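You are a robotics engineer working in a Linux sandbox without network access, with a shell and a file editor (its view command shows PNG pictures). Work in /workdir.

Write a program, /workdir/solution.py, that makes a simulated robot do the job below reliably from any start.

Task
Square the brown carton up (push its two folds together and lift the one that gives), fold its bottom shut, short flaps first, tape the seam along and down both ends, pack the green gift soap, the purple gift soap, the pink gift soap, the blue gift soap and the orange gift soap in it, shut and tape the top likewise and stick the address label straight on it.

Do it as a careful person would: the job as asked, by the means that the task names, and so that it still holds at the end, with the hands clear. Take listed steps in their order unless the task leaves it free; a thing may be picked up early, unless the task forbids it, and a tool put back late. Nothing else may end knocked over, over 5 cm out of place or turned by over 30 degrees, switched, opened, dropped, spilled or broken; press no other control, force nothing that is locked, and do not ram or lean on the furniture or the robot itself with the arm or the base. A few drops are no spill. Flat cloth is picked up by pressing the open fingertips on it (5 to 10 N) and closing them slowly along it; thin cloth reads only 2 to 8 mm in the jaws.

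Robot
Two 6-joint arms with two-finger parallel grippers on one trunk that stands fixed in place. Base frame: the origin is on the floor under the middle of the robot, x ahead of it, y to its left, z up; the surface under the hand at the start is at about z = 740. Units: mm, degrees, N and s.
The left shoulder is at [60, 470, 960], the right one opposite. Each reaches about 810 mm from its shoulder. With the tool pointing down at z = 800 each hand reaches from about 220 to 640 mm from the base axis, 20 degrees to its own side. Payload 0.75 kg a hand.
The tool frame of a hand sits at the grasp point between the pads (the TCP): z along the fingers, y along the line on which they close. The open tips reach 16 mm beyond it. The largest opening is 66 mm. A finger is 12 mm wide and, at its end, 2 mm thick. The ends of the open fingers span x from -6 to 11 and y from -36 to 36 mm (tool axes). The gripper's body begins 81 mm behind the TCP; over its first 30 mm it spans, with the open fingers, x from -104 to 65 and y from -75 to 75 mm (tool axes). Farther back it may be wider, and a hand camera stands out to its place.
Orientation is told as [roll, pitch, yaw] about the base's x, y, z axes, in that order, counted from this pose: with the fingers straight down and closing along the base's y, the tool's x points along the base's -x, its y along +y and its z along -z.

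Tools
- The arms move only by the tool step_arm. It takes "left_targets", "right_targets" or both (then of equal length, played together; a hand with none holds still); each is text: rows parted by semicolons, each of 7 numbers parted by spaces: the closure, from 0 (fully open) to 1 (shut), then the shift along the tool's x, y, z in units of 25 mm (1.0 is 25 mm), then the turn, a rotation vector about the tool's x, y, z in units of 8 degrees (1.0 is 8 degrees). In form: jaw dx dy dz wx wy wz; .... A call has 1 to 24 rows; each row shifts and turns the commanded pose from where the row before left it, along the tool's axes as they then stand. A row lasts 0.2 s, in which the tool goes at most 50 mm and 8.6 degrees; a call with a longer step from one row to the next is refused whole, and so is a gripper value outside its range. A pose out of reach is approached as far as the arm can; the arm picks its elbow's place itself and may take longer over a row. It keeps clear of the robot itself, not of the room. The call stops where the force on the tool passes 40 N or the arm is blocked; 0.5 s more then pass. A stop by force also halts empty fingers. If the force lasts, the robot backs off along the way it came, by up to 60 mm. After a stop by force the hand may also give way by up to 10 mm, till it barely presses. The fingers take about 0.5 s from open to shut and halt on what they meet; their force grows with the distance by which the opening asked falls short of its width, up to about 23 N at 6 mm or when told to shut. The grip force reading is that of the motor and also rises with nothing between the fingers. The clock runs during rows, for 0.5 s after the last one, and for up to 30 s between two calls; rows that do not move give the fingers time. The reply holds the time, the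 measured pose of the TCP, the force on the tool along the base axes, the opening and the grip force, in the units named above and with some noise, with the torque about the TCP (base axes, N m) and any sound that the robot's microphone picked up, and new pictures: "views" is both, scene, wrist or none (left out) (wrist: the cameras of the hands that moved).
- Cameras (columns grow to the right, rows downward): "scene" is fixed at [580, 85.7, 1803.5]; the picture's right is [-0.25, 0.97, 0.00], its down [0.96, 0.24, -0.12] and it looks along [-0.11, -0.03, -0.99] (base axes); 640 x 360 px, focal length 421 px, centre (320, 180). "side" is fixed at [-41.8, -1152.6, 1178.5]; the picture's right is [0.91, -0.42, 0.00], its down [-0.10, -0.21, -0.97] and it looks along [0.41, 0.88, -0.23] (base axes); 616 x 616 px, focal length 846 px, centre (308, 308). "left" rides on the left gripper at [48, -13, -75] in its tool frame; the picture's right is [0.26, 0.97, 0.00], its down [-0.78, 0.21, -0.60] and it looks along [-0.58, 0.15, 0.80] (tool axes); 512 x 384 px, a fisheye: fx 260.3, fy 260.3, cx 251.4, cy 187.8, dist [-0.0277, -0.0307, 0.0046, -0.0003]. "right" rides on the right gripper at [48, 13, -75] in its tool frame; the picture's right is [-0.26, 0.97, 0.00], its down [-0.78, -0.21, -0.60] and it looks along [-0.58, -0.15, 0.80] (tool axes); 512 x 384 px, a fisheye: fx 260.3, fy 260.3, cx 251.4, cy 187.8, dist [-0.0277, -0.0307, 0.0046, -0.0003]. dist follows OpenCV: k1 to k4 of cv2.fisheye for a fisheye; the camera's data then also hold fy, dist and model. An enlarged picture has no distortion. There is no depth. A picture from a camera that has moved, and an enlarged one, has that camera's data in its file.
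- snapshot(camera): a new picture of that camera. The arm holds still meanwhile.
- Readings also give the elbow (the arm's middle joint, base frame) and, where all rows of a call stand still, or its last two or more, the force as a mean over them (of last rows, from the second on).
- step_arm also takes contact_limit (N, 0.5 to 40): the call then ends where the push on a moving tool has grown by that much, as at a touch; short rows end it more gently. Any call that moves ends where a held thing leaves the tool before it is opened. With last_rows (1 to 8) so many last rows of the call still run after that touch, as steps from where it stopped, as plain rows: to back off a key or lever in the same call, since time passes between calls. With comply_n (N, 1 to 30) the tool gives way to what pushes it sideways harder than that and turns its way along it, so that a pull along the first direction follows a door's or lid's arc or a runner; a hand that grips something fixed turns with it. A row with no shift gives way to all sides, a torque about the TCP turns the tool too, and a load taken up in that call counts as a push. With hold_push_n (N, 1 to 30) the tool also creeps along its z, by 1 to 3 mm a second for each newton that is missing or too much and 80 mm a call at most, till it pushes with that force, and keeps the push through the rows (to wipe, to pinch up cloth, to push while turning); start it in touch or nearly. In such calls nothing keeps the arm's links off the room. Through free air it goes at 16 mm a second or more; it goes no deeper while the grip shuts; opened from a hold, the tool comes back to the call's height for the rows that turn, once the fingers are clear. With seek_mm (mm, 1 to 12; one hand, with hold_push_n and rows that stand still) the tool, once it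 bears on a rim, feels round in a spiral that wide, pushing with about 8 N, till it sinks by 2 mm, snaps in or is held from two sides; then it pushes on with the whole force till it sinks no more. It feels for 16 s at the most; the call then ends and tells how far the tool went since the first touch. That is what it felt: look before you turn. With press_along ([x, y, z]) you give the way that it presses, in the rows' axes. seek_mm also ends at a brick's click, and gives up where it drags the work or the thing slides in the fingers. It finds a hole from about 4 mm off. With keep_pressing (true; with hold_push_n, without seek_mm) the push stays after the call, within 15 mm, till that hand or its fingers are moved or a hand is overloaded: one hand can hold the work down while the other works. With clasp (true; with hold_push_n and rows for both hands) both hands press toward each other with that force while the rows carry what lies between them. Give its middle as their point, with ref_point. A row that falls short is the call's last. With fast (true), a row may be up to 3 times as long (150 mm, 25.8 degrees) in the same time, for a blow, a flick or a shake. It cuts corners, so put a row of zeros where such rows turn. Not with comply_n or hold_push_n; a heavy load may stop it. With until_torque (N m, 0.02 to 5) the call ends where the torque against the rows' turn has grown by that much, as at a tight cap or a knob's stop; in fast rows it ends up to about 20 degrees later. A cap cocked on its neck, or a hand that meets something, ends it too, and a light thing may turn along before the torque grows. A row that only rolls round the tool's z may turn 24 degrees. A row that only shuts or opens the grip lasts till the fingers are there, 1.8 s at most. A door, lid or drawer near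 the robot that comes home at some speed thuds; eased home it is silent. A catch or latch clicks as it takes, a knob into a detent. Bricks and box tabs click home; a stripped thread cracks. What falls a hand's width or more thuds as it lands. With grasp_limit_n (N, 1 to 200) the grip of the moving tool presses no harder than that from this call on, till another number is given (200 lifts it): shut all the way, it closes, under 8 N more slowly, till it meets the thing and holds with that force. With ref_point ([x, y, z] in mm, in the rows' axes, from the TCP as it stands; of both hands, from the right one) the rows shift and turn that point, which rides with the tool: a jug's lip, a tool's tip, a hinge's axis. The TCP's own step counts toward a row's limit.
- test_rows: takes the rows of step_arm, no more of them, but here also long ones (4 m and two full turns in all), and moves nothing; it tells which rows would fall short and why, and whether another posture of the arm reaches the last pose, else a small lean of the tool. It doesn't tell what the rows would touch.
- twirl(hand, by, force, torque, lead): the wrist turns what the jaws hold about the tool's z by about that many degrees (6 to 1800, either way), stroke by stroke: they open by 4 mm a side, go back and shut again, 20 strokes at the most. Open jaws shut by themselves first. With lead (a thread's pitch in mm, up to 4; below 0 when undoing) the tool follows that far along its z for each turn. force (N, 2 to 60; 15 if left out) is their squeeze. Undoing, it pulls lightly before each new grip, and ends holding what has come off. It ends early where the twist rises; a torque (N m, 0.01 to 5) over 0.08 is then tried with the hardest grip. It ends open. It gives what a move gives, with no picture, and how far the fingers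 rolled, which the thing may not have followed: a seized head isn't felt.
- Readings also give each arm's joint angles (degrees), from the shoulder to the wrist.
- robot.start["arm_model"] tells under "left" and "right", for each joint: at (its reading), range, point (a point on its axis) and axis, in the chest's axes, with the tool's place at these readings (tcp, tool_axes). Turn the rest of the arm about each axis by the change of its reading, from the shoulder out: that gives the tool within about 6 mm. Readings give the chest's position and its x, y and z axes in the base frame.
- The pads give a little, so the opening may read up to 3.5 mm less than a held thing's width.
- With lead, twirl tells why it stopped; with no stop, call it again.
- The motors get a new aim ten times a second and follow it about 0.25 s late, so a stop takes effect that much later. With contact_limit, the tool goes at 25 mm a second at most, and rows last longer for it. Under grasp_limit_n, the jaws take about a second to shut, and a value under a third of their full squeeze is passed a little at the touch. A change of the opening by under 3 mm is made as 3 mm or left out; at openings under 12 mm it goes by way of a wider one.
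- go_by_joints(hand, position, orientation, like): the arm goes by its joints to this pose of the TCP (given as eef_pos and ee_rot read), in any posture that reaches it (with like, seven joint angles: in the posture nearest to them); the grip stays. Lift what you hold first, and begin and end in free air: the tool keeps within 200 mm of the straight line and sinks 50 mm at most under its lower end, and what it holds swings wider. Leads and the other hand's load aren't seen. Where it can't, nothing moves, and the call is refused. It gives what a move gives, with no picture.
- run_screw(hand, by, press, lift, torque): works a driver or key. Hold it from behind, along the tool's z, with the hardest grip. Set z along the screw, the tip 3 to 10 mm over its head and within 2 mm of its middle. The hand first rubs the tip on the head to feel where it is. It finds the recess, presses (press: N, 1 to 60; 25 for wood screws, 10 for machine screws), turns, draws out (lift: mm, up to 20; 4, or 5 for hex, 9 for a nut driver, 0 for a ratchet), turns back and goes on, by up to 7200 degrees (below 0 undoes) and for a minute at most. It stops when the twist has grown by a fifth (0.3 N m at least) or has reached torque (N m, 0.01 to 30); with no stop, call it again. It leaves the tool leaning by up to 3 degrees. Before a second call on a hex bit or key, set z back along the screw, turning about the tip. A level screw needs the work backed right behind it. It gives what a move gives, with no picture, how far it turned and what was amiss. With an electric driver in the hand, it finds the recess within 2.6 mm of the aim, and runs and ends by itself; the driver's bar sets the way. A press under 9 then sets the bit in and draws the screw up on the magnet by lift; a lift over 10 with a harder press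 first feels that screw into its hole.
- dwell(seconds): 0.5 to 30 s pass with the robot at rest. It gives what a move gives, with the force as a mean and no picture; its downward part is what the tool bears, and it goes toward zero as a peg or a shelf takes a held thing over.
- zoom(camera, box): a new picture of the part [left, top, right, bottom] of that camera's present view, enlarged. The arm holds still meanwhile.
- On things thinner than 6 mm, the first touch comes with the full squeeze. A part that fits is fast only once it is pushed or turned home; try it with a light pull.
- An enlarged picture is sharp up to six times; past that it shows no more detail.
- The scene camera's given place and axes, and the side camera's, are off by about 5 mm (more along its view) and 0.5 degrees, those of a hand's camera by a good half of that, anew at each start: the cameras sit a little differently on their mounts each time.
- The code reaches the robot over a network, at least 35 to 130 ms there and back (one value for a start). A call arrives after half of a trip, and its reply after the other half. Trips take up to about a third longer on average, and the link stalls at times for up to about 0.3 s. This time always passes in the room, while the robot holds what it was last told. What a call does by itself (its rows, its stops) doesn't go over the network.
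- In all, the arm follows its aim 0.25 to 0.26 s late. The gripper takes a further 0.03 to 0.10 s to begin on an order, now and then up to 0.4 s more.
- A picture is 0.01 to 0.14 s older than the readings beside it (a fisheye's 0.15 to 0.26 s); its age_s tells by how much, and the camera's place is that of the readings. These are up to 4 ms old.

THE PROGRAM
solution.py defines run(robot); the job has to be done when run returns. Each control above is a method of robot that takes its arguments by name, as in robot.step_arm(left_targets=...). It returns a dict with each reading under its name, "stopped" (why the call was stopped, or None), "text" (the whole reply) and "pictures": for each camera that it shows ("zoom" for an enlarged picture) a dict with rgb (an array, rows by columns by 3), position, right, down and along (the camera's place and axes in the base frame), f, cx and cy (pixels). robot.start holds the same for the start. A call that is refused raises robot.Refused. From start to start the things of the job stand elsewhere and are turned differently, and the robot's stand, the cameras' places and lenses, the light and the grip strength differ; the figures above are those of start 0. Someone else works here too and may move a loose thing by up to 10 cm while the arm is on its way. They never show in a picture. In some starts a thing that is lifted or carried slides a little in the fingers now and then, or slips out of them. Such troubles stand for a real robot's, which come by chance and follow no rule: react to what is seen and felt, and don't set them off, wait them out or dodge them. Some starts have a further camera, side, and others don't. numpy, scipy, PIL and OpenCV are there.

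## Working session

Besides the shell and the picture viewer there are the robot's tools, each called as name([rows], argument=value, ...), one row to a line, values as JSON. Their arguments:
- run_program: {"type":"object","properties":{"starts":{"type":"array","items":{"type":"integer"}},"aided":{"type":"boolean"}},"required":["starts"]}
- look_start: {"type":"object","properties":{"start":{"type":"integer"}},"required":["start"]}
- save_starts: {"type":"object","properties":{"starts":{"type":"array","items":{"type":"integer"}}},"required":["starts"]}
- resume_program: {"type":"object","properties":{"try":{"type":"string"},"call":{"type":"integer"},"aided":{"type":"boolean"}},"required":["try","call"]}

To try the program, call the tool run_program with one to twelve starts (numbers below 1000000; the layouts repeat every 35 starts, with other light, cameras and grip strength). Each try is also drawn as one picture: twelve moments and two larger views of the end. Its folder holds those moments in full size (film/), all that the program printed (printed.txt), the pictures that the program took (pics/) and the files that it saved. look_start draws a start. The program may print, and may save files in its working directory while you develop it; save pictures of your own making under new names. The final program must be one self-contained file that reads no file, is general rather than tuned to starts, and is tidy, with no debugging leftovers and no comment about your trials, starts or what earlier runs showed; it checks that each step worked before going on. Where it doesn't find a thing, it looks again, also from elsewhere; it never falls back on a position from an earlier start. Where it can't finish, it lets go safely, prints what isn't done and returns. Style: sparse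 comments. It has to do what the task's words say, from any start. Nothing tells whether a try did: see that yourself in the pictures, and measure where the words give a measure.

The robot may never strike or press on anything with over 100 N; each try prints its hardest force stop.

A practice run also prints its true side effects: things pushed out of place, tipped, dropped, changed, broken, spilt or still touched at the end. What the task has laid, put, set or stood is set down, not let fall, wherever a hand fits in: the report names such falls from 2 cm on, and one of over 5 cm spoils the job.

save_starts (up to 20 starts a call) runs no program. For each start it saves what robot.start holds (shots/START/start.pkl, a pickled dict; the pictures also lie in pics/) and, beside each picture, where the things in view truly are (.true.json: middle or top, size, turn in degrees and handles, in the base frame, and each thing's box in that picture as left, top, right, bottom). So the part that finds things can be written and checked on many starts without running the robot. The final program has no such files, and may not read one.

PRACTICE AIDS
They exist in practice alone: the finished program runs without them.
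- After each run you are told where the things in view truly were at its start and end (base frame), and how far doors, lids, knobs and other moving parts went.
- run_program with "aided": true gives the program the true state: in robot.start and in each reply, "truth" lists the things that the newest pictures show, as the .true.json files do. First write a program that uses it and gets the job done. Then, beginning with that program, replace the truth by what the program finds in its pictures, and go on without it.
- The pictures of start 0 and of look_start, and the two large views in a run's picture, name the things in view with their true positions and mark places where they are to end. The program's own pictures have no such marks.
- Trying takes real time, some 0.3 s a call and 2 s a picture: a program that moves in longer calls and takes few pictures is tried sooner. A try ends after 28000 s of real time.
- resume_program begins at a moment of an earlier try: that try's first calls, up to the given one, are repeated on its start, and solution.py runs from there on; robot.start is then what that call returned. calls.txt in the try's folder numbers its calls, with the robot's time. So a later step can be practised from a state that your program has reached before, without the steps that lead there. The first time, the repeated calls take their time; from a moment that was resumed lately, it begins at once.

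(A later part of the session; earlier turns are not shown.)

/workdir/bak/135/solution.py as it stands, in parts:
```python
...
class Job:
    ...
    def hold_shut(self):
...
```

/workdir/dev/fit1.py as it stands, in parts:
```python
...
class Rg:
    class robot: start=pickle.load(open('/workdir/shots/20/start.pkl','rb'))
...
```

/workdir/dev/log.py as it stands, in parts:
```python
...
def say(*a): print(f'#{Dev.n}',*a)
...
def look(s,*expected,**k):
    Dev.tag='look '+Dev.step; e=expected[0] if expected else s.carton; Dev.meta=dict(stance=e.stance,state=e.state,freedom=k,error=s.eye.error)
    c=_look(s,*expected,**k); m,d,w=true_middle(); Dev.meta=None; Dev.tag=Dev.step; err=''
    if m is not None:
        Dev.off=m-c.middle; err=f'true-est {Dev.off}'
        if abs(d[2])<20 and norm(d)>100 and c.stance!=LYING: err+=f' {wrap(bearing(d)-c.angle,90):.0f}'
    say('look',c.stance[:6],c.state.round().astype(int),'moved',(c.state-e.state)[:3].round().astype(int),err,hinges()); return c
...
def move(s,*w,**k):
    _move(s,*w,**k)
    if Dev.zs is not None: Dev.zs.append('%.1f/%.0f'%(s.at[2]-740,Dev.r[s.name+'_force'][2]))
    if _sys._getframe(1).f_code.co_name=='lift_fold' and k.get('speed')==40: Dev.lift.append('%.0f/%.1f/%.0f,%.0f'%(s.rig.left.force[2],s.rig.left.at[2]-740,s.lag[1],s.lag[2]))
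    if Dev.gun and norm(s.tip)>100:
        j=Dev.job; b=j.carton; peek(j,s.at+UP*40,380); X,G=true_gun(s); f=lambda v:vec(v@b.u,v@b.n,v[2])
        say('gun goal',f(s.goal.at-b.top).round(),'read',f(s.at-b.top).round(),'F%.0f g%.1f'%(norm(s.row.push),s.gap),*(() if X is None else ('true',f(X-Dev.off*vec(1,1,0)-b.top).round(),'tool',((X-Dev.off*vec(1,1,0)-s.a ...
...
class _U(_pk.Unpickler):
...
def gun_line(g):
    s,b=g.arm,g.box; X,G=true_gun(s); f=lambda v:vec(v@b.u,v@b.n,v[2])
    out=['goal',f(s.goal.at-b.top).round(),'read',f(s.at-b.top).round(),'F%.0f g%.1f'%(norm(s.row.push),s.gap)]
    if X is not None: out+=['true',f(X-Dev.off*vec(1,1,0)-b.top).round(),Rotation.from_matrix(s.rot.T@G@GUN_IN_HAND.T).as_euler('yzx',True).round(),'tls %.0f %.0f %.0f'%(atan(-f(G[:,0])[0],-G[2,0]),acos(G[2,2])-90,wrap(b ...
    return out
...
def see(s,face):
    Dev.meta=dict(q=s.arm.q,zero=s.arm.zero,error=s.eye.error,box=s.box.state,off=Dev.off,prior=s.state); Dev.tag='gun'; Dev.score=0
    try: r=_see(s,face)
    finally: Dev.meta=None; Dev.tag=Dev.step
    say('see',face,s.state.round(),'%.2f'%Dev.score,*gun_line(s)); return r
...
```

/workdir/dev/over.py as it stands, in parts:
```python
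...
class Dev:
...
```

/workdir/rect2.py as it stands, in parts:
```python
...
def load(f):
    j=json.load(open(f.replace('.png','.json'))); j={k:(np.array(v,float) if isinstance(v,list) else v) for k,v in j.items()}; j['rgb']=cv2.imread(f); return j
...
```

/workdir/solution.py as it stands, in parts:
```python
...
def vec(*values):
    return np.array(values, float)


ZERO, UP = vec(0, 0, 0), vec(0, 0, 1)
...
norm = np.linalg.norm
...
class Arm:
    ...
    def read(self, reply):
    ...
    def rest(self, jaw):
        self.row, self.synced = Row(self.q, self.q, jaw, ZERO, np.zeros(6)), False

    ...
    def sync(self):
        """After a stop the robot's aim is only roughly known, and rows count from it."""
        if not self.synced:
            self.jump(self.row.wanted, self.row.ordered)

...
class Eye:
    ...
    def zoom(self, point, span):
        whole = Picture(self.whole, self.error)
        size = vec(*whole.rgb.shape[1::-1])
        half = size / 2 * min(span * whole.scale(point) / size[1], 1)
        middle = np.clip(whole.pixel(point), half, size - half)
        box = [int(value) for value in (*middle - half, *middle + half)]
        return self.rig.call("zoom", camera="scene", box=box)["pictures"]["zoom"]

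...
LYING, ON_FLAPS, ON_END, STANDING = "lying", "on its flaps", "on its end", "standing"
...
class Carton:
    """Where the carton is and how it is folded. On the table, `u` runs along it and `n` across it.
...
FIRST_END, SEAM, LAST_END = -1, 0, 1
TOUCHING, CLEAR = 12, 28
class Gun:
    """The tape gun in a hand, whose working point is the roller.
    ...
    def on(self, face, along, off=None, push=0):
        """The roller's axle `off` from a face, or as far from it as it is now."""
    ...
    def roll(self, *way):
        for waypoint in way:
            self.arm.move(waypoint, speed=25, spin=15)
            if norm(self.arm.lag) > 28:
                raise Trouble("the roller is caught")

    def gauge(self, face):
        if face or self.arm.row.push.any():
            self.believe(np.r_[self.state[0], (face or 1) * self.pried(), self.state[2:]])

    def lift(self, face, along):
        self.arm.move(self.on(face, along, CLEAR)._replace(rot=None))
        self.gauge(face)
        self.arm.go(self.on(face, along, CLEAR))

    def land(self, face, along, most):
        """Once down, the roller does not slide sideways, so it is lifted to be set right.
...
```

```bash
cd /workdir && cat f/*.py dev/over.py dev/log.py > solution.py && cat >> solution.py <<'E'
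def run(robot):
    Dev.robot=robot; Dev.n,Dev.off,job=_U(open('/workdir/runs/136_start131/ck5.pkl','rb')).load(); Dev.job=job; Dev.off=ZERO
    for a in job.rig.arms: a.read(robot.start); a.rest(1)
    a=job.right; a.load=.4; a.busy=True; job.left.busy=False
    job.look(Carton(STANDING,vec(393,-6,740),56,88,(90,90,90,90)))
    g=Gun(a,job.eye,job.carton); g.snug=21.9; g.gauge(FIRST_END); box=job.carton
    job.hold_shut()
    def line(t): job.eye.zoom(a.at+UP*40,380); say(t,*gun_line(g),'f',np.round(a.force))
    a.sync(); g.see(FIRST_END); g.lift(FIRST_END,-20)
    for ends in ((-24,-2,6,14,22),(-24,)):
        a.move(g.on(FIRST_END,-46,CLEAR),speed=60)
        g.land(FIRST_END,-46,7)
        for along in ends:
            g.roll(g.on(FIRST_END,along,push=norm(a.row.push))); g.gauge(FIRST_END); line(along)
        a.move(g.on(FIRST_END,along,CLEAR-6),speed=60); line('off')
        for z in (10,22,34,46,70,100):
            try: a.move(g.on(FIRST_END,z,CLEAR-6),speed=60)
            except Trouble: a.sync()
            line('up%d'%z)
        a.move(g.on(FIRST_END,20,CLEAR+6),speed=60)
E

```

```text
(no output)
```

resume_program(try="135_start131", call=1260, aided=true)

```text
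start 131: the program crashed; ended at 1906 s after 18 calls; force stops 1, the hardest at 40 N; side effects: tape gun is still touched; parcel back top is still touched; picture: runs/140_start131/film.png
truly, at the start (base frame, mm): brown carton middle [401.0, 159.0, 742.0], turned -66.0 degrees; green gift soap middle [507.0, 360.0, 764.0], turned 73.0 degrees; brown carton inside top [364.0, 143.0, 818.0], turned -66.0 degrees; purple gift soap middle [545.0, 463.0, 764.0], turned 66.0 degrees; pink gift soap middle [427.0, 389.0, 764.0], turned 68.0 degrees; blue gift soap middle [465.0, 493.0, 764.0], turned 75.0 degrees; orange gift soap middle [366.0, 470.0, 764.0], turned 72.0 degrees; address label middle [365.0, -337.0, 824.0], turned -89.0 degrees; brown carton back bottom flap middle [385.0, -12.0, 751.0], turned to 0.0 degrees (shut 90.0, open 0.0); brown carton back wall middle [461.0, 22.0, 751.0], turned to 178.0 degrees (shut 90.0, open 0.0); brown carton front bottom flap middle [324.0, 125.0, 742.0], turned to 0.0 degrees (shut 90.0, open 0.0); brown carton left bottom flap middle [313.0, 159.0, 748.0], turned to 0.0 degrees (shut 90.0, open 0.0); brown carton back top flap middle [538.0, 56.0, 751.0], turned to 0.0 degrees (shut 90.0, open 0.0); brown carton left wall middle [386.0, 191.0, 748.0], turned to 2.0 degrees (shut 90.0, open 0.0); red tape gun middle [451.0, -209.0, 778.0], turned 1.0 degrees; brown carton front top flap middle [477.0, 193.0, 742.0], turned to 0.0 degrees (shut 90.0, open 0.0)
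truly, at the end (base frame, mm): brown carton middle [353.0, -73.0, 787.0], turned 147.0 degrees; address label middle [365.0, -337.0, 824.0], turned -89.0 degrees; brown carton right top flap middle [331.0, 35.0, 829.0], turned to 90.0 degrees (shut 90.0, open 0.0); brown carton right wall middle [299.0, 55.0, 787.0], turned to 87.6 degrees (shut 90.0, open 0.0); red tape gun middle [606.0, -182.0, 838.0], turned 131.0 degrees; brown carton back top flap middle [411.0, 27.0, 833.0], turned to 90.3 degrees (shut 90.0, open 0.0); brown carton front top flap middle [374.0, -41.0, 833.0], turned to 90.1 degrees (shut 90.0, open 0.0); brown carton back wall middle [432.0, 59.0, 787.0], turned to 92.4 degrees (shut 90.0, open 0.0); brown carton left top flap middle [453.0, -48.0, 829.0], turned to 90.0 degrees (shut 90.0, open 0.0); brown carton left wall middle [486.0, -68.0, 787.0], turned to 87.6 degrees (shut 90.0, open 0.0); tape board middle [443.0, -270.0, 744.0], turned -89.0 degrees; label feeder middle [390.0, -337.0, 786.0], turned -89.0 degrees; carton leaflet middle [726.0, 96.0, 873.0], turned -88.0 degrees; rag rug middle [912.0, -148.0, 769.0], its own corners [[941.0, -329.0, 573.0], [926.0, 36.0, 604.0], [924.0, 28.0, 566.0], [883.0, -320.0, 583.0]], 10% lying open; pulley board middle [585.0, 90.0, 581.0], turned -90.0 degrees; soap board middle [446.0, 441.0, 744.0], turned 70.0 degrees
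truly, parts that move: brown carton back bottom flap turns from 90 (shut) to 0 (open) degrees: 0 at the start, 0 to 0 on the way, 0 at the end; brown carton back wall turns from 90 (shut) to 0 (open) degrees: 178 at the start, 92.4 to 178 on the way, 92.4 at the end; brown carton front bottom flap turns from 90 (shut) to 0 (open) degrees: 0 at the start, 0 to 0 on the way, 0 at the end; brown carton left bottom flap turns from 90 (shut) to 0 (open) degrees: 0 at the start, 0 to 0 on the way, 0 at the end; brown carton back top flap turns from 90 (shut) to 0 (open) degrees: 0 at the start, 0 to 90.3 on the way, 90.3 at the end; brown carton left wall turns from 90 (shut) to 0 (open) degrees: 2 at the start, 2 to 87.6 on the way, 87.6 at the end; brown carton front top flap turns from 90 (shut) to 0 (open) degrees: 0 at the start, 0 to 90.1 on the way, 90.1 at the end; brown carton left top flap turns from 90 (shut) to 0 (open) degrees: 90 at the start, 90 to 90 on the way, 90 at the end
Traceback (most recent call last):
  File "solution.py", line 2120, in run
    a.sync(); g.see(FIRST_END); g.lift(FIRST_END,-20)
                                ~~~~~~^^^^^^^^^^^^^^^
  File "solution.py", line 1082, in lift
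    self.arm.go(self.on(face, along, CLEAR))
    ~~~~~~~~~~~^^^^^^^^^^^^^^^^^^^^^^^^^^^^^
  File "solution.py", line 406, in go
    self.move(*way, **options)
    ~~~~~~~~~^^^^^^^^^^^^^^^^^
  File "solution.py", line 1999, in move
    _move(s,*w,**k)
    ~~~~~^^^^^^^^^^
  File "solution.py", line 399, in move
    self.rig.move({self: way}, **options)
    ~~~~~~~~~~~~~^^^^^^^^^^^^^^^^^^^^^^^^
  File "solution.py", line 518, in move
    self.play({arm: [(q, pose.jaw, pose.push) for q, pose in zip(arm.track(path, arm.row.wanted), path)]
    ~~~~~~~~~^^^^^^^^^^^^^^^^^^^^^^^^^^^^^^^^^^^^^^^^^^^^^^^^^^^^^^^^^^^^^^^^^^^^^^^^^^^^^^^^^^^^^^^^^^^
  File "solution.py", line 503, in play
    short = re.search(r"the arm can: row (\d+)", self.call("step_arm", views="none", **targets, **options)["text"])
                                                 ~~~~~~~~~^^^^^^^^^^^^^^^^^^^^^^^^^^^^^^^^^^^^^^^^^^^^^^^^
  File "solution.py", line 1959, in _logged
    try: return _call(self,tool,**k)
                ~~~~~^^^^^^^^^^^^^^^
  File "solution.py", line 491, in call
    raise Trouble(reply["stopped"])
<run_path>.Trouble: stopped in row 1 (right hand): the force on the tool passed its limit at 40 N (the readings are from after the stop); the commanded pose is now the measured one
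```

```bash
cd /workdir; cut -c1-190 runs/140_start131/log.txt
```

```text
#244 look standi [387  -1  57  88  90  90  90  90] moved [-6  5  1] true-est [ 5.5 -6.1 -1. ] 2 w88 b[? ? ? ?] t[90 90 90 90]
#254 followed 4 l at [92. -1.  7.] lag [-0.  1. -2.] push [-2. -0. -1.]
#257 end hold_shut lz841 rz816
#259 see -1 [10. -5.  0. -0.  2.] 0.54 goal [-130.  -16.  -19.] read [-129.  -20.  -32.] F0 g23.3 true [-131.  -20.  -44.] [10. -8.  1.] tls -46 6 -0
#261 STOP stopped in row 1 (right hand): the force on the tool passed its limit at 40 N (t
#261 FORCE r 13 [-12.  -2.   1.] [ 10.  54.  66.  83.  66. -61.] ['<module>', 'lift', 'go']
```

```bash
cd /workdir && wc -l f/*.py && cat f/a_geo.py f/b_arm.py
```

```text
  142 f/a_geo.py
  419 f/b_arm.py
  153 f/c_pic.py
  161 f/d_fit.py
  109 f/e_see.py
  184 f/f_gun.py
  419 f/g_job.py
  330 f/h_job.py
   14 f/i_run.py
 1931 total
"""Square up a flat carton, shut and tape its bottom, pack five soaps, shut and tape its top, label it.

Units are mm, degrees, N and s. Places are those that the scene camera sees; each arm is tied to them
by showing that camera its fingertips.
"""
import re
from contextlib import suppress
from itertools import product, zip_longest
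from typing import NamedTuple

import cv2
import numpy as np
from scipy.optimize import least_squares, linear_sum_assignment
from scipy.spatial.transform import Rotation


class Trouble(Exception):
    """A step did not go as planned."""


# ---------------------------------------------------------------------------------------- geometry

def vec(*values):
    return np.array(values, float)


ZERO, UP = vec(0, 0, 0), vec(0, 0, 1)
TABLE = 740
FINGERS_DOWN = np.diag([-1.0, 1.0, -1.0])
norm = np.linalg.norm


def sin(angle):
    return np.sin(np.radians(angle))


def cos(angle):
    return np.cos(np.radians(angle))


def tan(angle):
    return np.tan(np.radians(angle))


def atan(y, x):
    return np.degrees(np.arctan2(y, x))


def acos(value):
    return np.degrees(np.arccos(np.clip(value, -1, 1)))


def wrap(angle, period=360):
    return (angle + period / 2) % period - period / 2


def unit(vector):
    return vector / norm(vector)


def bearing(vector):
    return atan(vector[1], vector[0])


def heading(angle):
    return vec(cos(angle), sin(angle), 0)


def level(point, z):
    return vec(point[0], point[1], z)


def rot_y(angle):
    c, s = cos(angle), sin(angle)
    return np.array([[c, 0, s], [0, 1, 0], [-s, 0, c]])


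def rot_z(angle):
    c, s = cos(angle), sin(angle)
    return np.array([[c, -s, 0], [s, c, 0], [0, 0, 1]])


def turn(axis, angle=1):
    return Rotation.from_rotvec(np.radians(axis * angle)).as_matrix()


def turn_between(first, second):
    return np.degrees(Rotation.from_matrix(first.T @ second).as_rotvec())


def aim(azimuth, dip, roll=0):
    """Tool axes with the fingers pointing toward `azimuth` and `dip` degrees below level."""
    return rot_z(azimuth) @ rot_y(90 + dip) @ rot_z(roll)


def frame(fingers, closing):
    z = unit(fingers)
    y = unit(closing - z * (closing @ z))
    return np.column_stack([np.cross(y, z), y, z])


class Thing(NamedTuple):
    """Something that lies level, and the bearing of its length."""
    middle: np.ndarray
    angle: float

    def at(self, along, across, up=0):
        return self.middle + rot_z(self.angle) @ vec(along, across, up)

    def carrying(self, pose, goal):
        """Where a pose gets to that rides along as the thing is moved to `goal`."""
        twist = rot_z(wrap(goal.angle - self.angle, 180))
        return pose._replace(at=goal.middle + twist @ (pose.at - self.middle), rot=twist @ pose.rot)

    def ahead(self, points):
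        return (points - self.middle) @ heading(self.angle)


class To(NamedTuple):
    """A waypoint of a hand's working point; what is None stays as it is."""
    at: np.ndarray = None
    rot: np.ndarray = None
    jaw: float = None
    push: np.ndarray = None

    def by(self, shift):
        return self._replace(at=self.at + shift)

    def pushing(self, force):
        return self._replace(push=force)

    def shut(self, jaw=1):
        return self._replace(jaw=jaw)

    def then(self, way):
        return To(*(old if new is None else new for old, new in zip(self, way)))

    def toward(self, end, part):
        return To(self.at + (end.at - self.at) * part, self.rot @ turn(turn_between(self.rot, end.rot), part),
                  end.jaw, self.push + (end.push - self.push) * part)


# -------------------------------------------------------------------------------------------- arms

JOINT_RANGE = np.array([[-175, 175], [-104, 70], [2, 178], [-175, 175], [-105, 126], [-175, 175]], float)
STIFFNESS = vec(77, 477, 409, 18, 67, 19)           # N m / rad
SAG = vec(0, .11, .1, .6, .35, 0)                   # degrees / N m
STICTION = vec(.13, .29, .2, .18, .24, .13)         # degrees
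STICTION_LOADED = vec(0, .055, .045, 0, 0, 0)       # degrees / N m
UPPER_ARM, FOREARM, HAND = vec(60, 0, 300), 300, 199.7
REACH = 558                                         # shoulder to wrist; farther out the joints bind
TIP = vec(0, 0, 16)
HAND_OUTLINE = np.array([(x, side * y, z) for side in (-1, 1) for x, y, z in (
    (0, 36, 16), (25, 75, -73), (-25, 75, -73), (25, 75, -98), (-25, 75, -98), (65, 25, -70),
    (-110, 25, -96), (-110, 25, -138), (-45, 35, -200), *((36, 35, -back) for back in range(125, 201, 15)))], float)
CLUTTER_TOP = 850


class Row(NamedTuple):
    """Joint angles that are wanted, and those that must be ordered to get them from soft joints."""
    wanted: np.ndarray
    ordered: np.ndarray
    jaw: float
    push: np.ndarray
    slack: np.ndarray


def margin(q):
    return np.minimum(q - JOINT_RANGE[:, 0], JOINT_RANGE[:, 1] - q).min()


class Arm:
    def __init__(self, rig, name):
        self.rig, self.name = rig, name
        self.side = 1 if name == "right" else -1
        self.shoulder = vec(60, -470 * self.side, 960)
        self.zero = np.zeros(6)     # how far the joints truly stand from their readings
        self.bias = np.zeros(6)
        self.busy = False
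        self.empty()
        self.read(rig.robot.start)
        self.rest(0)

    def empty(self):
        self.tip, self.load, self.held = TIP, 0, np.zeros((0, 3))

    def pose(self, q):
        tcp, rot, _ = self.forward(q)
        return To(tcp + rot @ self.tip, rot, self.row.jaw, self.row.push)

    @property
    def at(self):
        return self.pose(self.q).at

    @property
    def rot(self):
        return self.pose(self.q).rot

    @property
    def goal(self):
        return self.pose(self.row.wanted)

    @property
    def lag(self):
        return self.goal.at - self.at

    def read(self, reply):
        rot = Rotation.from_euler("xyz", reply[self.name + "_ee_rot"], True).as_matrix() @ FINGERS_DOWN
        self.gap, self.force = reply[self.name + "_finger_gap"], reply[self.name + "_force"]
        self.q = np.delete(vec(*reply[self.name + "_joint angles"]), 2)
        for q in self.inverse(To(reply[self.name + "_eef_pos"] + rot @ self.tip, rot)):
            finer = wrap(q + self.zero)
            if abs(finer[4]) > 8 and np.abs(finer - self.q).max() < 5:
                self.q = finer

    def rest(self, jaw):
        self.row, self.synced = Row(self.q, self.q, jaw, ZERO, np.zeros(6)), False

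    def forward(self, q):
        """The TCP, the tool's axes, and a point and an axis for each joint."""
        s, q = self.side, q + self.zero
        waist = rot_z(s * q[0])
        forearm = waist @ rot_y(q[1] + q[2])
        rolled = forearm @ rot_z(s * q[3])
        rot = rolled @ rot_y(q[4]) @ rot_z(s * q[5])
        shoulder = self.shoulder
        elbow = shoulder + waist @ rot_y(q[1]) @ UPPER_ARM
        wrist = elbow + FOREARM * forearm[:, 2]
        points = np.array([shoulder, shoulder, elbow, wrist, wrist, wrist])
        axes = np.array([s * UP, waist[:, 1], waist[:, 1], s * forearm[:, 2], rolled[:, 1], s * rot[:, 2]])
        return wrist + HAND * rot[:, 2], rot, (points, axes)

    def wrist(self, pose):
        return pose.at - pose.rot @ (self.tip + HAND * UP) - self.shoulder

    def eased(self, pose):
        """The pose, with the hand leant back about its working point as far as the arm's reach asks."""
        wrist, point = self.wrist(pose), pose.at - self.shoulder
        if norm(wrist) <= REACH:
            return pose
        hand, distance = norm(point - wrist), norm(point)
        lean = (acos(unit(point - wrist) @ unit(point))
                - acos((hand ** 2 + distance ** 2 - REACH ** 2) / (2 * hand * distance)))
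        return pose._replace(rot=turn(unit(np.cross(wrist, point)), -min(lean, 35)) @ pose.rot)

    def inverse(self, pose):
        """The joint angles for a pose, with the wrist bent either way."""
        wrist, upper, crank = self.wrist(pose), norm(UPPER_ARM), atan(UPPER_ARM[0], UPPER_ARM[2])
        span = norm(wrist)
        if span > upper + FOREARM - 1:
            return []
        waist = bearing(wrist)
        lean = acos(wrist[2] / span) - acos((upper ** 2 + span ** 2 - FOREARM ** 2) / (2 * upper * span))
        bend = acos((span ** 2 - upper ** 2 - FOREARM ** 2) / (2 * upper * FOREARM))
        w = (rot_z(waist) @ rot_y(lean + bend)).T @ pose.rot
        return [wrap(vec(self.side * waist, lean - crank, bend + crank, self.side * atan(s * w[1, 2], s * w[0, 2]),
                         s * acos(w[2, 2]), self.side * atan(s * w[2, 1], -s * w[2, 0])) - self.zero) for s in (1, -1)]

    def track(self, poses, q):
        """Joint angles along poses, going on from q without regard to the joints' ranges."""
        path = []
        for pose in poses:
            steps = [wrap(other - q) for other in self.inverse(self.eased(pose))]
            if not steps:
                raise Trouble(f"the {self.name} hand cannot reach {pose.at.round()}")
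            q = q + min(steps, key=lambda step: np.abs(step).max())
            path.append(q)

    def postures(self, poses):
        """For each way to bend the wrist: its least margin along poses, and its angles at the first."""
        poses = [pose.pushing(ZERO) for pose in poses]
        fine = poses[:1] + [a.toward(b, t) for a, b in zip(poses, poses[1:]) for t in (.25, .5, .75, 1)]
        if any(not self.inverse(self.eased(pose)) for pose in fine):
            return []
        paths = [self.track(fine, q) for q in self.inverse(self.eased(poses[0]))]
        return [(min(min(margin(q), 2 * abs(q[4])) for q in path), path[0]) for path in paths]

    def jacobian(self, q):
        tcp, rot, (points, axes) = self.forward(q)
        return np.cross(axes, tcp + rot @ self.tip - points).T / 1000

    def gravity(self, q):
        tcp, rot, (points, axes) = self.forward(q)
        shoulder, elbow, wrist = points[1:4]
        masses = ((1, .8, shoulder + .8 * (elbow - shoulder)), (2, 1.1, (elbow + wrist) / 2),
                  (5, 1.1, wrist + 90 * rot[:, 2]), (5, self.load, tcp + 60 * rot[:, 2]))
        return sum(9.81e-3 * kg * np.cross(centre - points, axes)[:, 2] * (np.arange(6) <= last)
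                   for last, kg, centre in masses)

    def rows(self, steps):
        """Turn (angles, jaw, push) steps into rows that make up for sag, friction and the push."""
        last, rows = self.row, []
        for q, jaw, push in steps:
            if margin(q) < -8 or np.abs(q - last.wanted).max() > 60:
                raise Trouble(f"the {self.name} wrist cannot turn that way")
            q = np.clip(q, *JOINT_RANGE.T)
            slack, weight = np.clip(last.slack + (q - last.wanted) / .04, -1, 1), self.gravity(q)
            ordered = (q + self.bias - SAG * weight + (STICTION + STICTION_LOADED * np.abs(weight)) * slack
                       + np.degrees(self.jacobian(q).T @ push / STIFFNESS))
            count = self.count(last.ordered, ordered, 48, 8.4)
            rows += [Row(q, part, jaw, push, slack) for part in np.linspace(last.ordered, ordered, count + 1)[1:]]
            last = rows[-1]
        return rows

    def count(self, first, last, shift, angle):
        """How many rows a move by the joints needs to keep each within a shift and a turn."""
        parts = 1 + int(np.abs(last - first).max() / 10)
        poses = [self.forward(q - self.zero) for q in np.linspace(first, last, parts + 1)]
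        return 1 + int(parts * max(max(norm(b[0] - a[0]) / shift, norm(turn_between(a[1], b[1])) / angle)
                                   for a, b in zip(poses, poses[1:])))

    def spell(self, rows):
        poses = [self.forward(row.ordered - self.zero) for row in [self.row] + rows]
        return ";".join(" ".join(f"{value:.5f}" for value in (
            row.jaw, *a[1].T @ (b[0] - a[0]) / 25, *turn_between(a[1], b[1]) / 8))
            for row, a, b in zip(rows, poses, poses[1:]))

    def sweep(self, postures, speed):
        steps, last = [], self.row.wanted
        for q in postures:
            count = max(self.count(last, q, speed * .2, 7.8), int(np.abs(q - last).max() / 14) + 1)
            steps += [(part, self.row.jaw, ZERO) for part in np.linspace(last, q, count + 1)[1:]]
            last = q
        return steps

    def jump(self, wanted, ordered):
        tcp, rot, _ = self.forward(ordered - self.zero)
        self.rig.call("go_by_joints", hand=self.name, position=tcp.tolist(),
                      orientation=Rotation.from_matrix(rot @ FINGERS_DOWN).as_euler("xyz", True).tolist(),
                      like=np.insert(ordered, 2, 0).tolist())
        self.row, self.synced = self.row._replace(wanted=wanted, ordered=ordered), True

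    def sync(self):
        """After a stop the robot's aim is only roughly known, and rows count from it."""
        if not self.synced:
            self.jump(self.row.wanted, self.row.ordered)

    def outline(self, q):
        tcp, rot, _ = self.forward(q)
        return tcp + np.vstack([HAND_OUTLINE, self.held]) @ rot.T

    def first_allowed(self, poses):
        """The first of some near poses that the robot does not find too close to its own deck."""
        for pose in map(self.goal.then, poses):
            row = self.rows([(self.track([pose], self.row.wanted)[0], pose.jaw, pose.push)])[-1]
            if "fall short" not in self.rig.call("test_rows", **{self.name + "_targets": self.spell([row])})["text"]:
                break
        return pose

    def is_free(self, q):
        points = self.outline(q)
        other = self.rig.left if self is self.rig.right else self.rig.right
        elbow, wrist = other.forward(other.q)[2][0][2:4]
        links = np.vstack([np.linspace(elbow, wrist, 5), other.outline(other.q)])
        return (points[:, 2] > self.rig.floor(points)).all() and norm(points[:, None] - links, axis=2).min() > 55

    def route(self, goal):
        """Postures that lead to `goal`, raised at the shoulder just enough to pass over everything."""
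        for lifts in sorted(product(range(0, 73, 8), repeat=2), key=lambda pair: sum(pair) + max(pair) / 2):
            vias = [np.maximum(q - vec(0, lift, 0, 0, 0, 0), np.minimum(q, JOINT_RANGE[:, 0] + 25))
                    for q, lift in zip((self.row.wanted, goal), lifts)]
            if all(map(self.is_free, vias)) and all(map(self.is_free, np.linspace(*vias, 30))):
                return vias + [goal]
        raise Trouble(f"the {self.name} arm has no free way")

    def glide(self, postures, speed=220):
        """Go through postures by the joints. Rows cannot pass a straight wrist, so that is jumped over."""
        self.bias, pending, last = np.zeros(6), [], self.row.wanted
        self.sync()
        for q in postures:
            if last[4] * q[4] < 0:
                before, after = (last + (q - last) * np.clip((abs(last[4]) + d) / abs(q - last)[4], 0, 1)
                                 for d in (-14, 14))
                self.rig.play({self: self.sweep(pending + [before], speed)})
                self.jump(after, after)
                pending = []
            pending.append(q)
            last = q
        self.rig.play({self: self.sweep(pending, speed)})

    def posture(self, *poses):
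        """The joint angles for the first pose that serve the later ones best."""
        choices = [(least, q) for least, q in self.postures(poses) if least > 0]
        if not choices:
            raise Trouble(f"the {self.name} hand cannot reach {poses[0].at.round()} and on")
        return max(choices, key=lambda c: min(c[0], 25) - np.abs(c[1] - self.q).max() / 50 + 4 * (c[1][4] > 0))[1]

    def travel(self, *poses):
        if poses[0].jaw is not None:
            self.row = self.row._replace(jaw=poses[0].jaw)
        self.glide(self.route(self.posture(*poses)))

    def approach(self, start, *later, back=UP * 70):
        self.travel(start.by(back), start, *later)
        self.go(start)

    def move(self, *way, **options):
        self.rig.move({self: way}, **options)

    def shift(self, *shifts, **options):
        start = self.goal.at
        self.move(*(To(start + total, push=ZERO) for total in np.cumsum(shifts, axis=0)), **options)

    def go(self, *way, **options):
        self.move(*way, **options)
        self.rig.trim(self)

    def grip(self, jaw, rows=3, **options):
        self.rig.play({self: [(self.row.wanted, jaw, self.row.push)] * rows}, **options)

    def lower(self, goal):
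        """Go down in short moves, so that what is in the way is noticed before it is pressed hard."""
        start = self.goal
        for part in np.linspace(0, 1, int(norm(goal.at - start.at) / 8) + 2)[1:]:
            height = self.at[2]
            self.move(start.toward(start.then(goal), part), speed=25)
            if self.lag[2] < -4.5 and height - self.at[2] < 3:
                raise Trouble(f"something is in the {self.name} hand's way")

    def feel(self, reach, step=1.5):
        """Creep down until more than the joints' friction holds the hand back; give the height at which it rests."""
        start, forces = self.goal.at, []
        for depth in np.arange(step, reach + 2 * step, step):
            self.move(To(start - UP * depth), speed=20)
            if len(forces) > 2 and self.force[2] > 1.2 * np.median(forces) + 4:
                return self.at[2]
            forces.append(self.force[2])
        raise Trouble(f"the {self.name} hand felt nothing")

    def press(self, force):
        """Bear on what the hand touches, with every joint's friction taken up the way that it pushes."""
        self.row = self.row._replace(wanted=self.q, slack=np.clip(self.jacobian(self.q).T @ force / .3, -1, 1))
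        self.move(To(push=force), To())

    def hold_down(self, pose, force):
        for part in (.6, .8, 1):
            self.move(pose.pushing(-force * part * UP), speed=30)
            if self.force[2] > 26:
                break

    def relax(self):
        self.row = self.row._replace(slack=-self.row.slack)
        self.move(To(push=ZERO), To())

    def let_go(self):
        """Set down what is still held, except the sticky label, and draw back."""
        with suppress(Trouble):
            if self.row.push.any():
                self.relax()
            if self.load:
                self.grip(1)
            if self.load and self.gap > 1:
                self.feel(self.at[2] - TABLE, 4)
        self.tip, self.load, self.busy = TIP, 0, False
        with suppress(Trouble):
            if self.gap > 1 and not len(self.held):
                self.grip(max(.75 - self.gap / 66, 0), grasp_limit_n=200)
            if self.at[2] < 1000:
                self.shift(-40 * self.rot[:, 2], UP * 80)


class Rig:
    """Both arms, and the room that they have to keep clear of."""

    def __init__(self, robot):
        self.robot, self.sounds = robot, []
        self.left, self.right = self.arms = Arm(self, "left"), Arm(self, "right")
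        self.card, self.carton = Thing(vec(540, 0, TABLE), 0), None

    def floor(self, points):
        """How high a travelling hand must stay over these places."""
        floor = np.clip(TABLE + 1.6 * (self.card.ahead(points) + 40), CLUTTER_TOP, 1040)
        if self.carton is not None:
            floor = np.maximum(floor, self.carton.roof(points))
        return floor

    def call(self, tool, **options):
        try:
            reply = getattr(self.robot, tool)(**options)
        except self.robot.Refused as refusal:
            raise Trouble(f"{tool} was refused: {refusal}") from None
        for line in reply["text"].splitlines():
            if line.startswith("heard:"):
                self.sounds += line[6:].replace(",", " ").split()
        for arm in self.arms if "left_eef_pos" in reply else ():
            arm.read(reply)
            if reply["stopped"]:
                arm.rest(arm.row.jaw)
        if reply["stopped"]:
            raise Trouble(reply["stopped"])
        return reply

    def play(self, paths, **options):
        """A row that falls short ends its call for both hands, so the rows after it are sent again."""
        paths = {arm: arm.rows(steps) for arm, steps in paths.items()}
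        done, count = 0, max(map(len, paths.values()))
        while done < count:
            parts = {arm: (rows + rows[-1:] * count)[done:min(done + 24, count)] for arm, rows in paths.items()}
            targets = {arm.name + "_targets": arm.spell(rows) for arm, rows in parts.items()}
            for arm, rows in parts.items():
                arm.row = rows[-1]
            short = re.search(r"the arm can: row (\d+)", self.call("step_arm", views="none", **targets, **options)["text"])
            done += int(short[1]) if short else 24
            for arm, rows in parts.items() if short else ():
                arm.row, arm.synced = rows[int(short[1]) - 1], False

    def move(self, ways, speed=100, spin=38, **options):
        """Take the hands through their waypoints on straight lines, in step with each other."""
        now, poses = {arm: arm.goal for arm in ways}, {arm: [] for arm in ways}
        for stage in zip_longest(*ways.values(), fillvalue=To()):
            legs = {arm: (now[arm], now[arm].then(way)) for arm, way in zip(ways, stage)}
            count = int(np.ceil(max(max(5 * norm(b.at - a.at) / speed, 5 * norm(turn_between(a.rot, b.rot)) / spin,
                                        norm(b.push - a.push) / 3, 1) for a, b in legs.values())))
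            for arm, (start, end) in legs.items():
                poses[arm] += [start.toward(end, (i + 1) / count) for i in range(count)]
                now[arm] = end
        self.play({arm: [(q, pose.jaw, pose.push) for q, pose in zip(arm.track(path, arm.row.wanted), path)]
                   for arm, path in poses.items()}, **options)

    def trim(self, *arms):
        """Work off what is left of the hands' lag in free air."""
        for _ in range(2):
            arms = [arm for arm in arms if norm(arm.lag) > 1]
            for arm in arms:
                error, slack = arm.row.wanted - arm.q, arm.row.slack
                off = np.abs(error) > .05
                arm.bias = np.clip(arm.bias + .7 * error * off * (np.abs(slack) > .99), -.35, .35)
                arm.row = arm.row._replace(slack=np.where(off, np.sign(error), slack))
            if arms:
                self.move({arm: [To()] * 2 for arm in arms})

    def follow(self, ways, tolerance=5, tries=3, most=12):
        """Like move, against a resistance: the push grows with the lag, up to `most` each way."""
        for stage in zip(*ways.values()):
            for _ in range(tries):
                steps = {}
                for arm, way in zip(ways, stage):
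                    jacobian = arm.jacobian(arm.q)
                    give, axes = np.linalg.eigh(1000 * (jacobian / STIFFNESS) @ jacobian.T)
                    push = axes.T @ arm.row.push + .7 * np.minimum(1 / give, 1.2) * (axes.T @ arm.lag)
                    steps[arm] = [way.pushing(axes @ np.clip(push, -most, most))]
                self.move(steps, speed=60)
                if all(norm(arm.lag) < tolerance for arm in ways):
                    break

    def wait(self, seconds):
        self.call("dwell", seconds=seconds)

    def tuck(self, *arms):
        """Fold arms away, out of the scene camera's sight and each other's way."""
        routes = {}
        for arm in arms or [arm for arm in self.arms if not arm.busy]:
            goal = np.r_[-50, -45, 122, arm.row.wanted[3:]]
            if np.abs(goal - arm.row.wanted).max() > 1:
                arm.sync()
                arm.bias, routes[arm] = np.zeros(6), arm.sweep(arm.route(goal), speed=235)
        if routes:
            self.play(routes)
```

```bash
cd /workdir && cat f/f_gun.py
```

```text
# ------------------------------------------------------------------------------------ the tape gun

GUN_IN_HAND = frame(vec(cos(41.5), 0, -sin(41.5)), vec(0, -1, 0))
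GUN_GRIP, ROLLER = vec(42, 0, -10), vec(231, -34, 0)        # from the middle of the handle
GUN_FACES = np.array(prism([(-60, -10.5), (69, -10.5), (69, 10.5), (-60, 10.5)], -15, 15)
                     + prism([(128 + 53 * cos(angle), 27 + 53 * sin(angle)) for angle in range(0, 360, 30)], -24, 24)
                     + [[(72, -14, -29), (240, -34, -29), (163, 43, -29), (72, 43, -29)]])
GUN_CARRY = vec(10, 0, 90, 0, 60, -60)
FIRST_END, SEAM, LAST_END = -1, 0, 1
TOUCHING, CLEAR = 12, 28


class Gun:
    """The tape gun in a hand, whose working point is the roller.

    Its long lever makes it nod in the jaws and pries them open; the camera and their gap tell how far.
    The roller has to lie flat, so the gun is brought into reach mostly by turning it in the plane that it
    rolls on. It is kept off the upright, where the hand is too stiff.
    """

    # For each face: the place that is hardest to reach; tilt, lean and swing at ease and when stretched; pushes.
    FACES = {FIRST_END: (-10, (-51, 0, -1), (-47, 16, -4), (5, 7, 8)),
             SEAM: (-91, (-22, 1, -1), (-16, 6, -10), (5, 7, 8)),
             LAST_END: (-16, (61, 0, 2), (54, 14, 5), (6.5, 8, 9))}

    def __init__(self, arm, eye, box):
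        self.arm, self.eye, self.box, self.sounds = arm, eye, box, arm.rig.sounds
        self.snug, self.angles, self.missed = arm.gap, {}, set()
        self.aside = {FIRST_END: 0, SEAM: 3, LAST_END: 3}
        self.believe(np.zeros(5))
        for face in self.FACES:
            self.choose_angles(face)

    def believe(self, state):
        """The state is the turn about the tool's y and z, how far the handle has slid out, and a level shift."""
        self.state, self.axes = state, rot_z(state[1]) @ rot_y(state[0]) @ GUN_IN_HAND
        self.arm.tip = self.axes @ (ROLLER - GUN_GRIP - UP * state[2]) + state[3:] @ self.arm.rot[:2]

    def pried(self):
        return 4.6 * max(self.arm.gap - self.snug, 0)

    def see(self, face):
        """Find the gun in the hand; tell whether it was seen well enough."""
        def shape(states):
            axes = rot @ Rotation.from_euler("yz", states[:, :2], True).as_matrix() @ GUN_IN_HAND
            grip = tcp - axes[..., 2] * states[:, 2:3] + states[:, 3:] @ np.eye(2, 3)
            return np.einsum("sij,qkj->sqki", axes, GUN_FACES - GUN_GRIP) + grip[:, None, None]

        tcp, rot, _ = self.arm.forward(self.arm.q)
        nod, pry, slide = self.state[:3]
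        pry, doubt = (pry, 2) if face else (.75 * self.pried(), self.pried() / 4 + 2)
        edges = Edges(self.eye.close_up(tcp + rot @ self.arm.tip / 4, 360), tcp)
        fits = [edges.fit(shape, vec(nod, pry, slide + more, 0, 0), vec(15, doubt, .7 * more, 4, 4), vec(2, 2, 1, 1, 1))
                for more in (0, 16)]
        state, score = fits[int(fits[1][1] > 1.3 * fits[0][1])]
        if not 15 < self.arm.gap < 30:
            raise Trouble("the gun slipped")
        if score > .22:
            self.believe(state)
        return score > .22

    def pose(self, at, tilt, lean, swing):
        u = self.box.u
        down, back = -UP * cos(tilt) - u * sin(tilt), -u * cos(tilt) + UP * sin(tilt)
        rot = rot_z(swing) @ turn(u, -lean) @ np.column_stack([down, back, np.cross(down, back)])
        return To(at, rot @ self.axes.T, 1, ZERO)

    def on(self, face, along, off=None, push=0):
        """The roller's axle `off` from a face, or as far from it as it is now."""
        box, aside = self.box, self.aside[face]
        at, out = (box.at(face * (LONG + 2), aside, along), face * box.u) if face else (box.at(along, aside, 0), UP)
        if off is None:
            off = (self.arm.at - at) @ out
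            if abs(off - TOUCHING) > 22:
                raise Trouble("the roller has missed the carton")
        return self.pose(at + out * off, *self.angles[face]).pushing(-push * out)

    def choose_angles(self, face):
        along, easy, stretched, _ = self.FACES[face]
        for angles in np.linspace(easy, stretched, 17):
            self.angles[face] = angles + vec(0, 0, abs(face) * np.clip(self.box.corner - 90, -2, 2))
            if norm(self.arm.wrist(self.on(face, along, TOUCHING))) < REACH:
                break

    def roll(self, *way):
        for waypoint in way:
            self.arm.move(waypoint, speed=25, spin=15)
            if norm(self.arm.lag) > 28:
                raise Trouble("the roller is caught")

    def gauge(self, face):
        if face or self.arm.row.push.any():
            self.believe(np.r_[self.state[0], (face or 1) * self.pried(), self.state[2:]])

    def lift(self, face, along):
        self.arm.move(self.on(face, along, CLEAR)._replace(rot=None))
        self.gauge(face)
        self.arm.go(self.on(face, along, CLEAR))

    def land(self, face, along, most):
        """Once down, the roller does not slide sideways, so it is lifted to be set right.

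        A first miss comes from the gun's giving way in the jaws; only a further one shows a wrong aim.
        """
        arm = self.arm
        for _ in range(3):
            self.see(face)
            if arm.row.push.any():
                miss = (arm.at - self.box.top) @ self.box.n
                if -7 < miss < 7 + max(self.aside[face], 0):
                    return
                self.aside[face] = np.clip(self.aside[face] - miss / 2, -9, 9) if face in self.missed else 0
                self.missed.add(face)
                self.lift(face, along)
                self.see(face)
            self.choose_angles(face)
            self.lift(face, along)
            self.roll(self.on(face, along, TOUCHING))
            push = 0
            for _ in range(5):
                push = max(push, min(push + most / 3, max(most - 3, 3.5) if face and self.pried() > 4 else most))
                arm.move(self.on(face, along, push=push), To(), speed=25, spin=15)
                self.gauge(face)

    def stroke(self, face, first, last, rips):
        """Roll along a face, harder each time, until the tape has been heard to unroll that often in one piece."""
        start = len(self.sounds)
        for count, push in enumerate(self.FACES[face][-1]):
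            if count:
                self.lift(face, last)
                self.arm.move(self.on(face, first, CLEAR), speed=60)
            self.land(face, first, push)
            for along in ((first + last) / 2, last):
                self.roll(self.on(face, along, push=norm(self.arm.row.push)))
                self.gauge(face)
            pieces = " ".join(self.sounds[start:]).split("snap")
            if pieces[0 if face == LAST_END else -1].count("rip") >= rips:
                return True
        return False

    @property
    def cuts(self):
        return self.sounds.count("snap")

    def carry(self, *way):
        """To the first of these poses, with the gun hanging free and the wrist bent down."""
        choices = self.arm.postures(way)
        if not choices:
            raise Trouble(f"the gun cannot reach {way[0].at.round()} and on")
        self.arm.glide([GUN_CARRY, choices[0][1]])

    def bring(self):
        self.carry(self.on(SEAM, -160, 60), self.on(FIRST_END, -40, CLEAR), self.on(LAST_END, -55, CLEAR))
        self.arm.move(self.pose(self.box.at(-150, 0, 0), *self.angles[FIRST_END] + vec(12, 0, 0)),
                      self.on(FIRST_END, -46, CLEAR))
        if not self.see(FIRST_END) or self.state[2] > 10:
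            raise Trouble("the gun does not sit well in the jaws")

    def over_first_edge(self):
        self.arm.move(self.on(FIRST_END, 0, CLEAR - 6), self.on(FIRST_END, CLEAR + 6, CLEAR - 8),
                      self.on(SEAM, -91, CLEAR + 4), speed=60)

    def over_last_edge(self):
        self.arm.move(self.on(SEAM, 103, CLEAR + 4))
        self.see(SEAM)
        self.choose_angles(LAST_END)
        self.arm.move(self.pose(self.box.at(118, 0, CLEAR), 25, 4, 0), self.on(LAST_END, 12, CLEAR),
                      self.on(LAST_END, -16, CLEAR), speed=60)

    def cut(self):
        """Tip the blade into the tape, and take the gun off the wall."""
        arm, pressing, cuts = self.arm, self.arm.goal, self.cuts
        for tilt in (44, 39, 34):
            if self.cuts == cuts:
                self.roll(self.pose(pressing.at, tilt, *self.angles[LAST_END][1:]).pushing(pressing.push))
        arm.glide([arm.row.wanted + vec(3.5, 0, 0, 0, 0, 0)], speed=35)

    def leave(self):
        """Up by shoulder and elbow together; else a stretched arm's friction passes for a collision."""
        arm, above = self.arm, self.box.at(0, 0, 90)
        arm.glide([arm.row.wanted - max(above[2] - arm.at[2], 0) * vec(0, .09, .015, 0, 0, 0)], speed=70)
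        arm.move(self.pose(above, 0, 5, 0), speed=70, spin=25)
```

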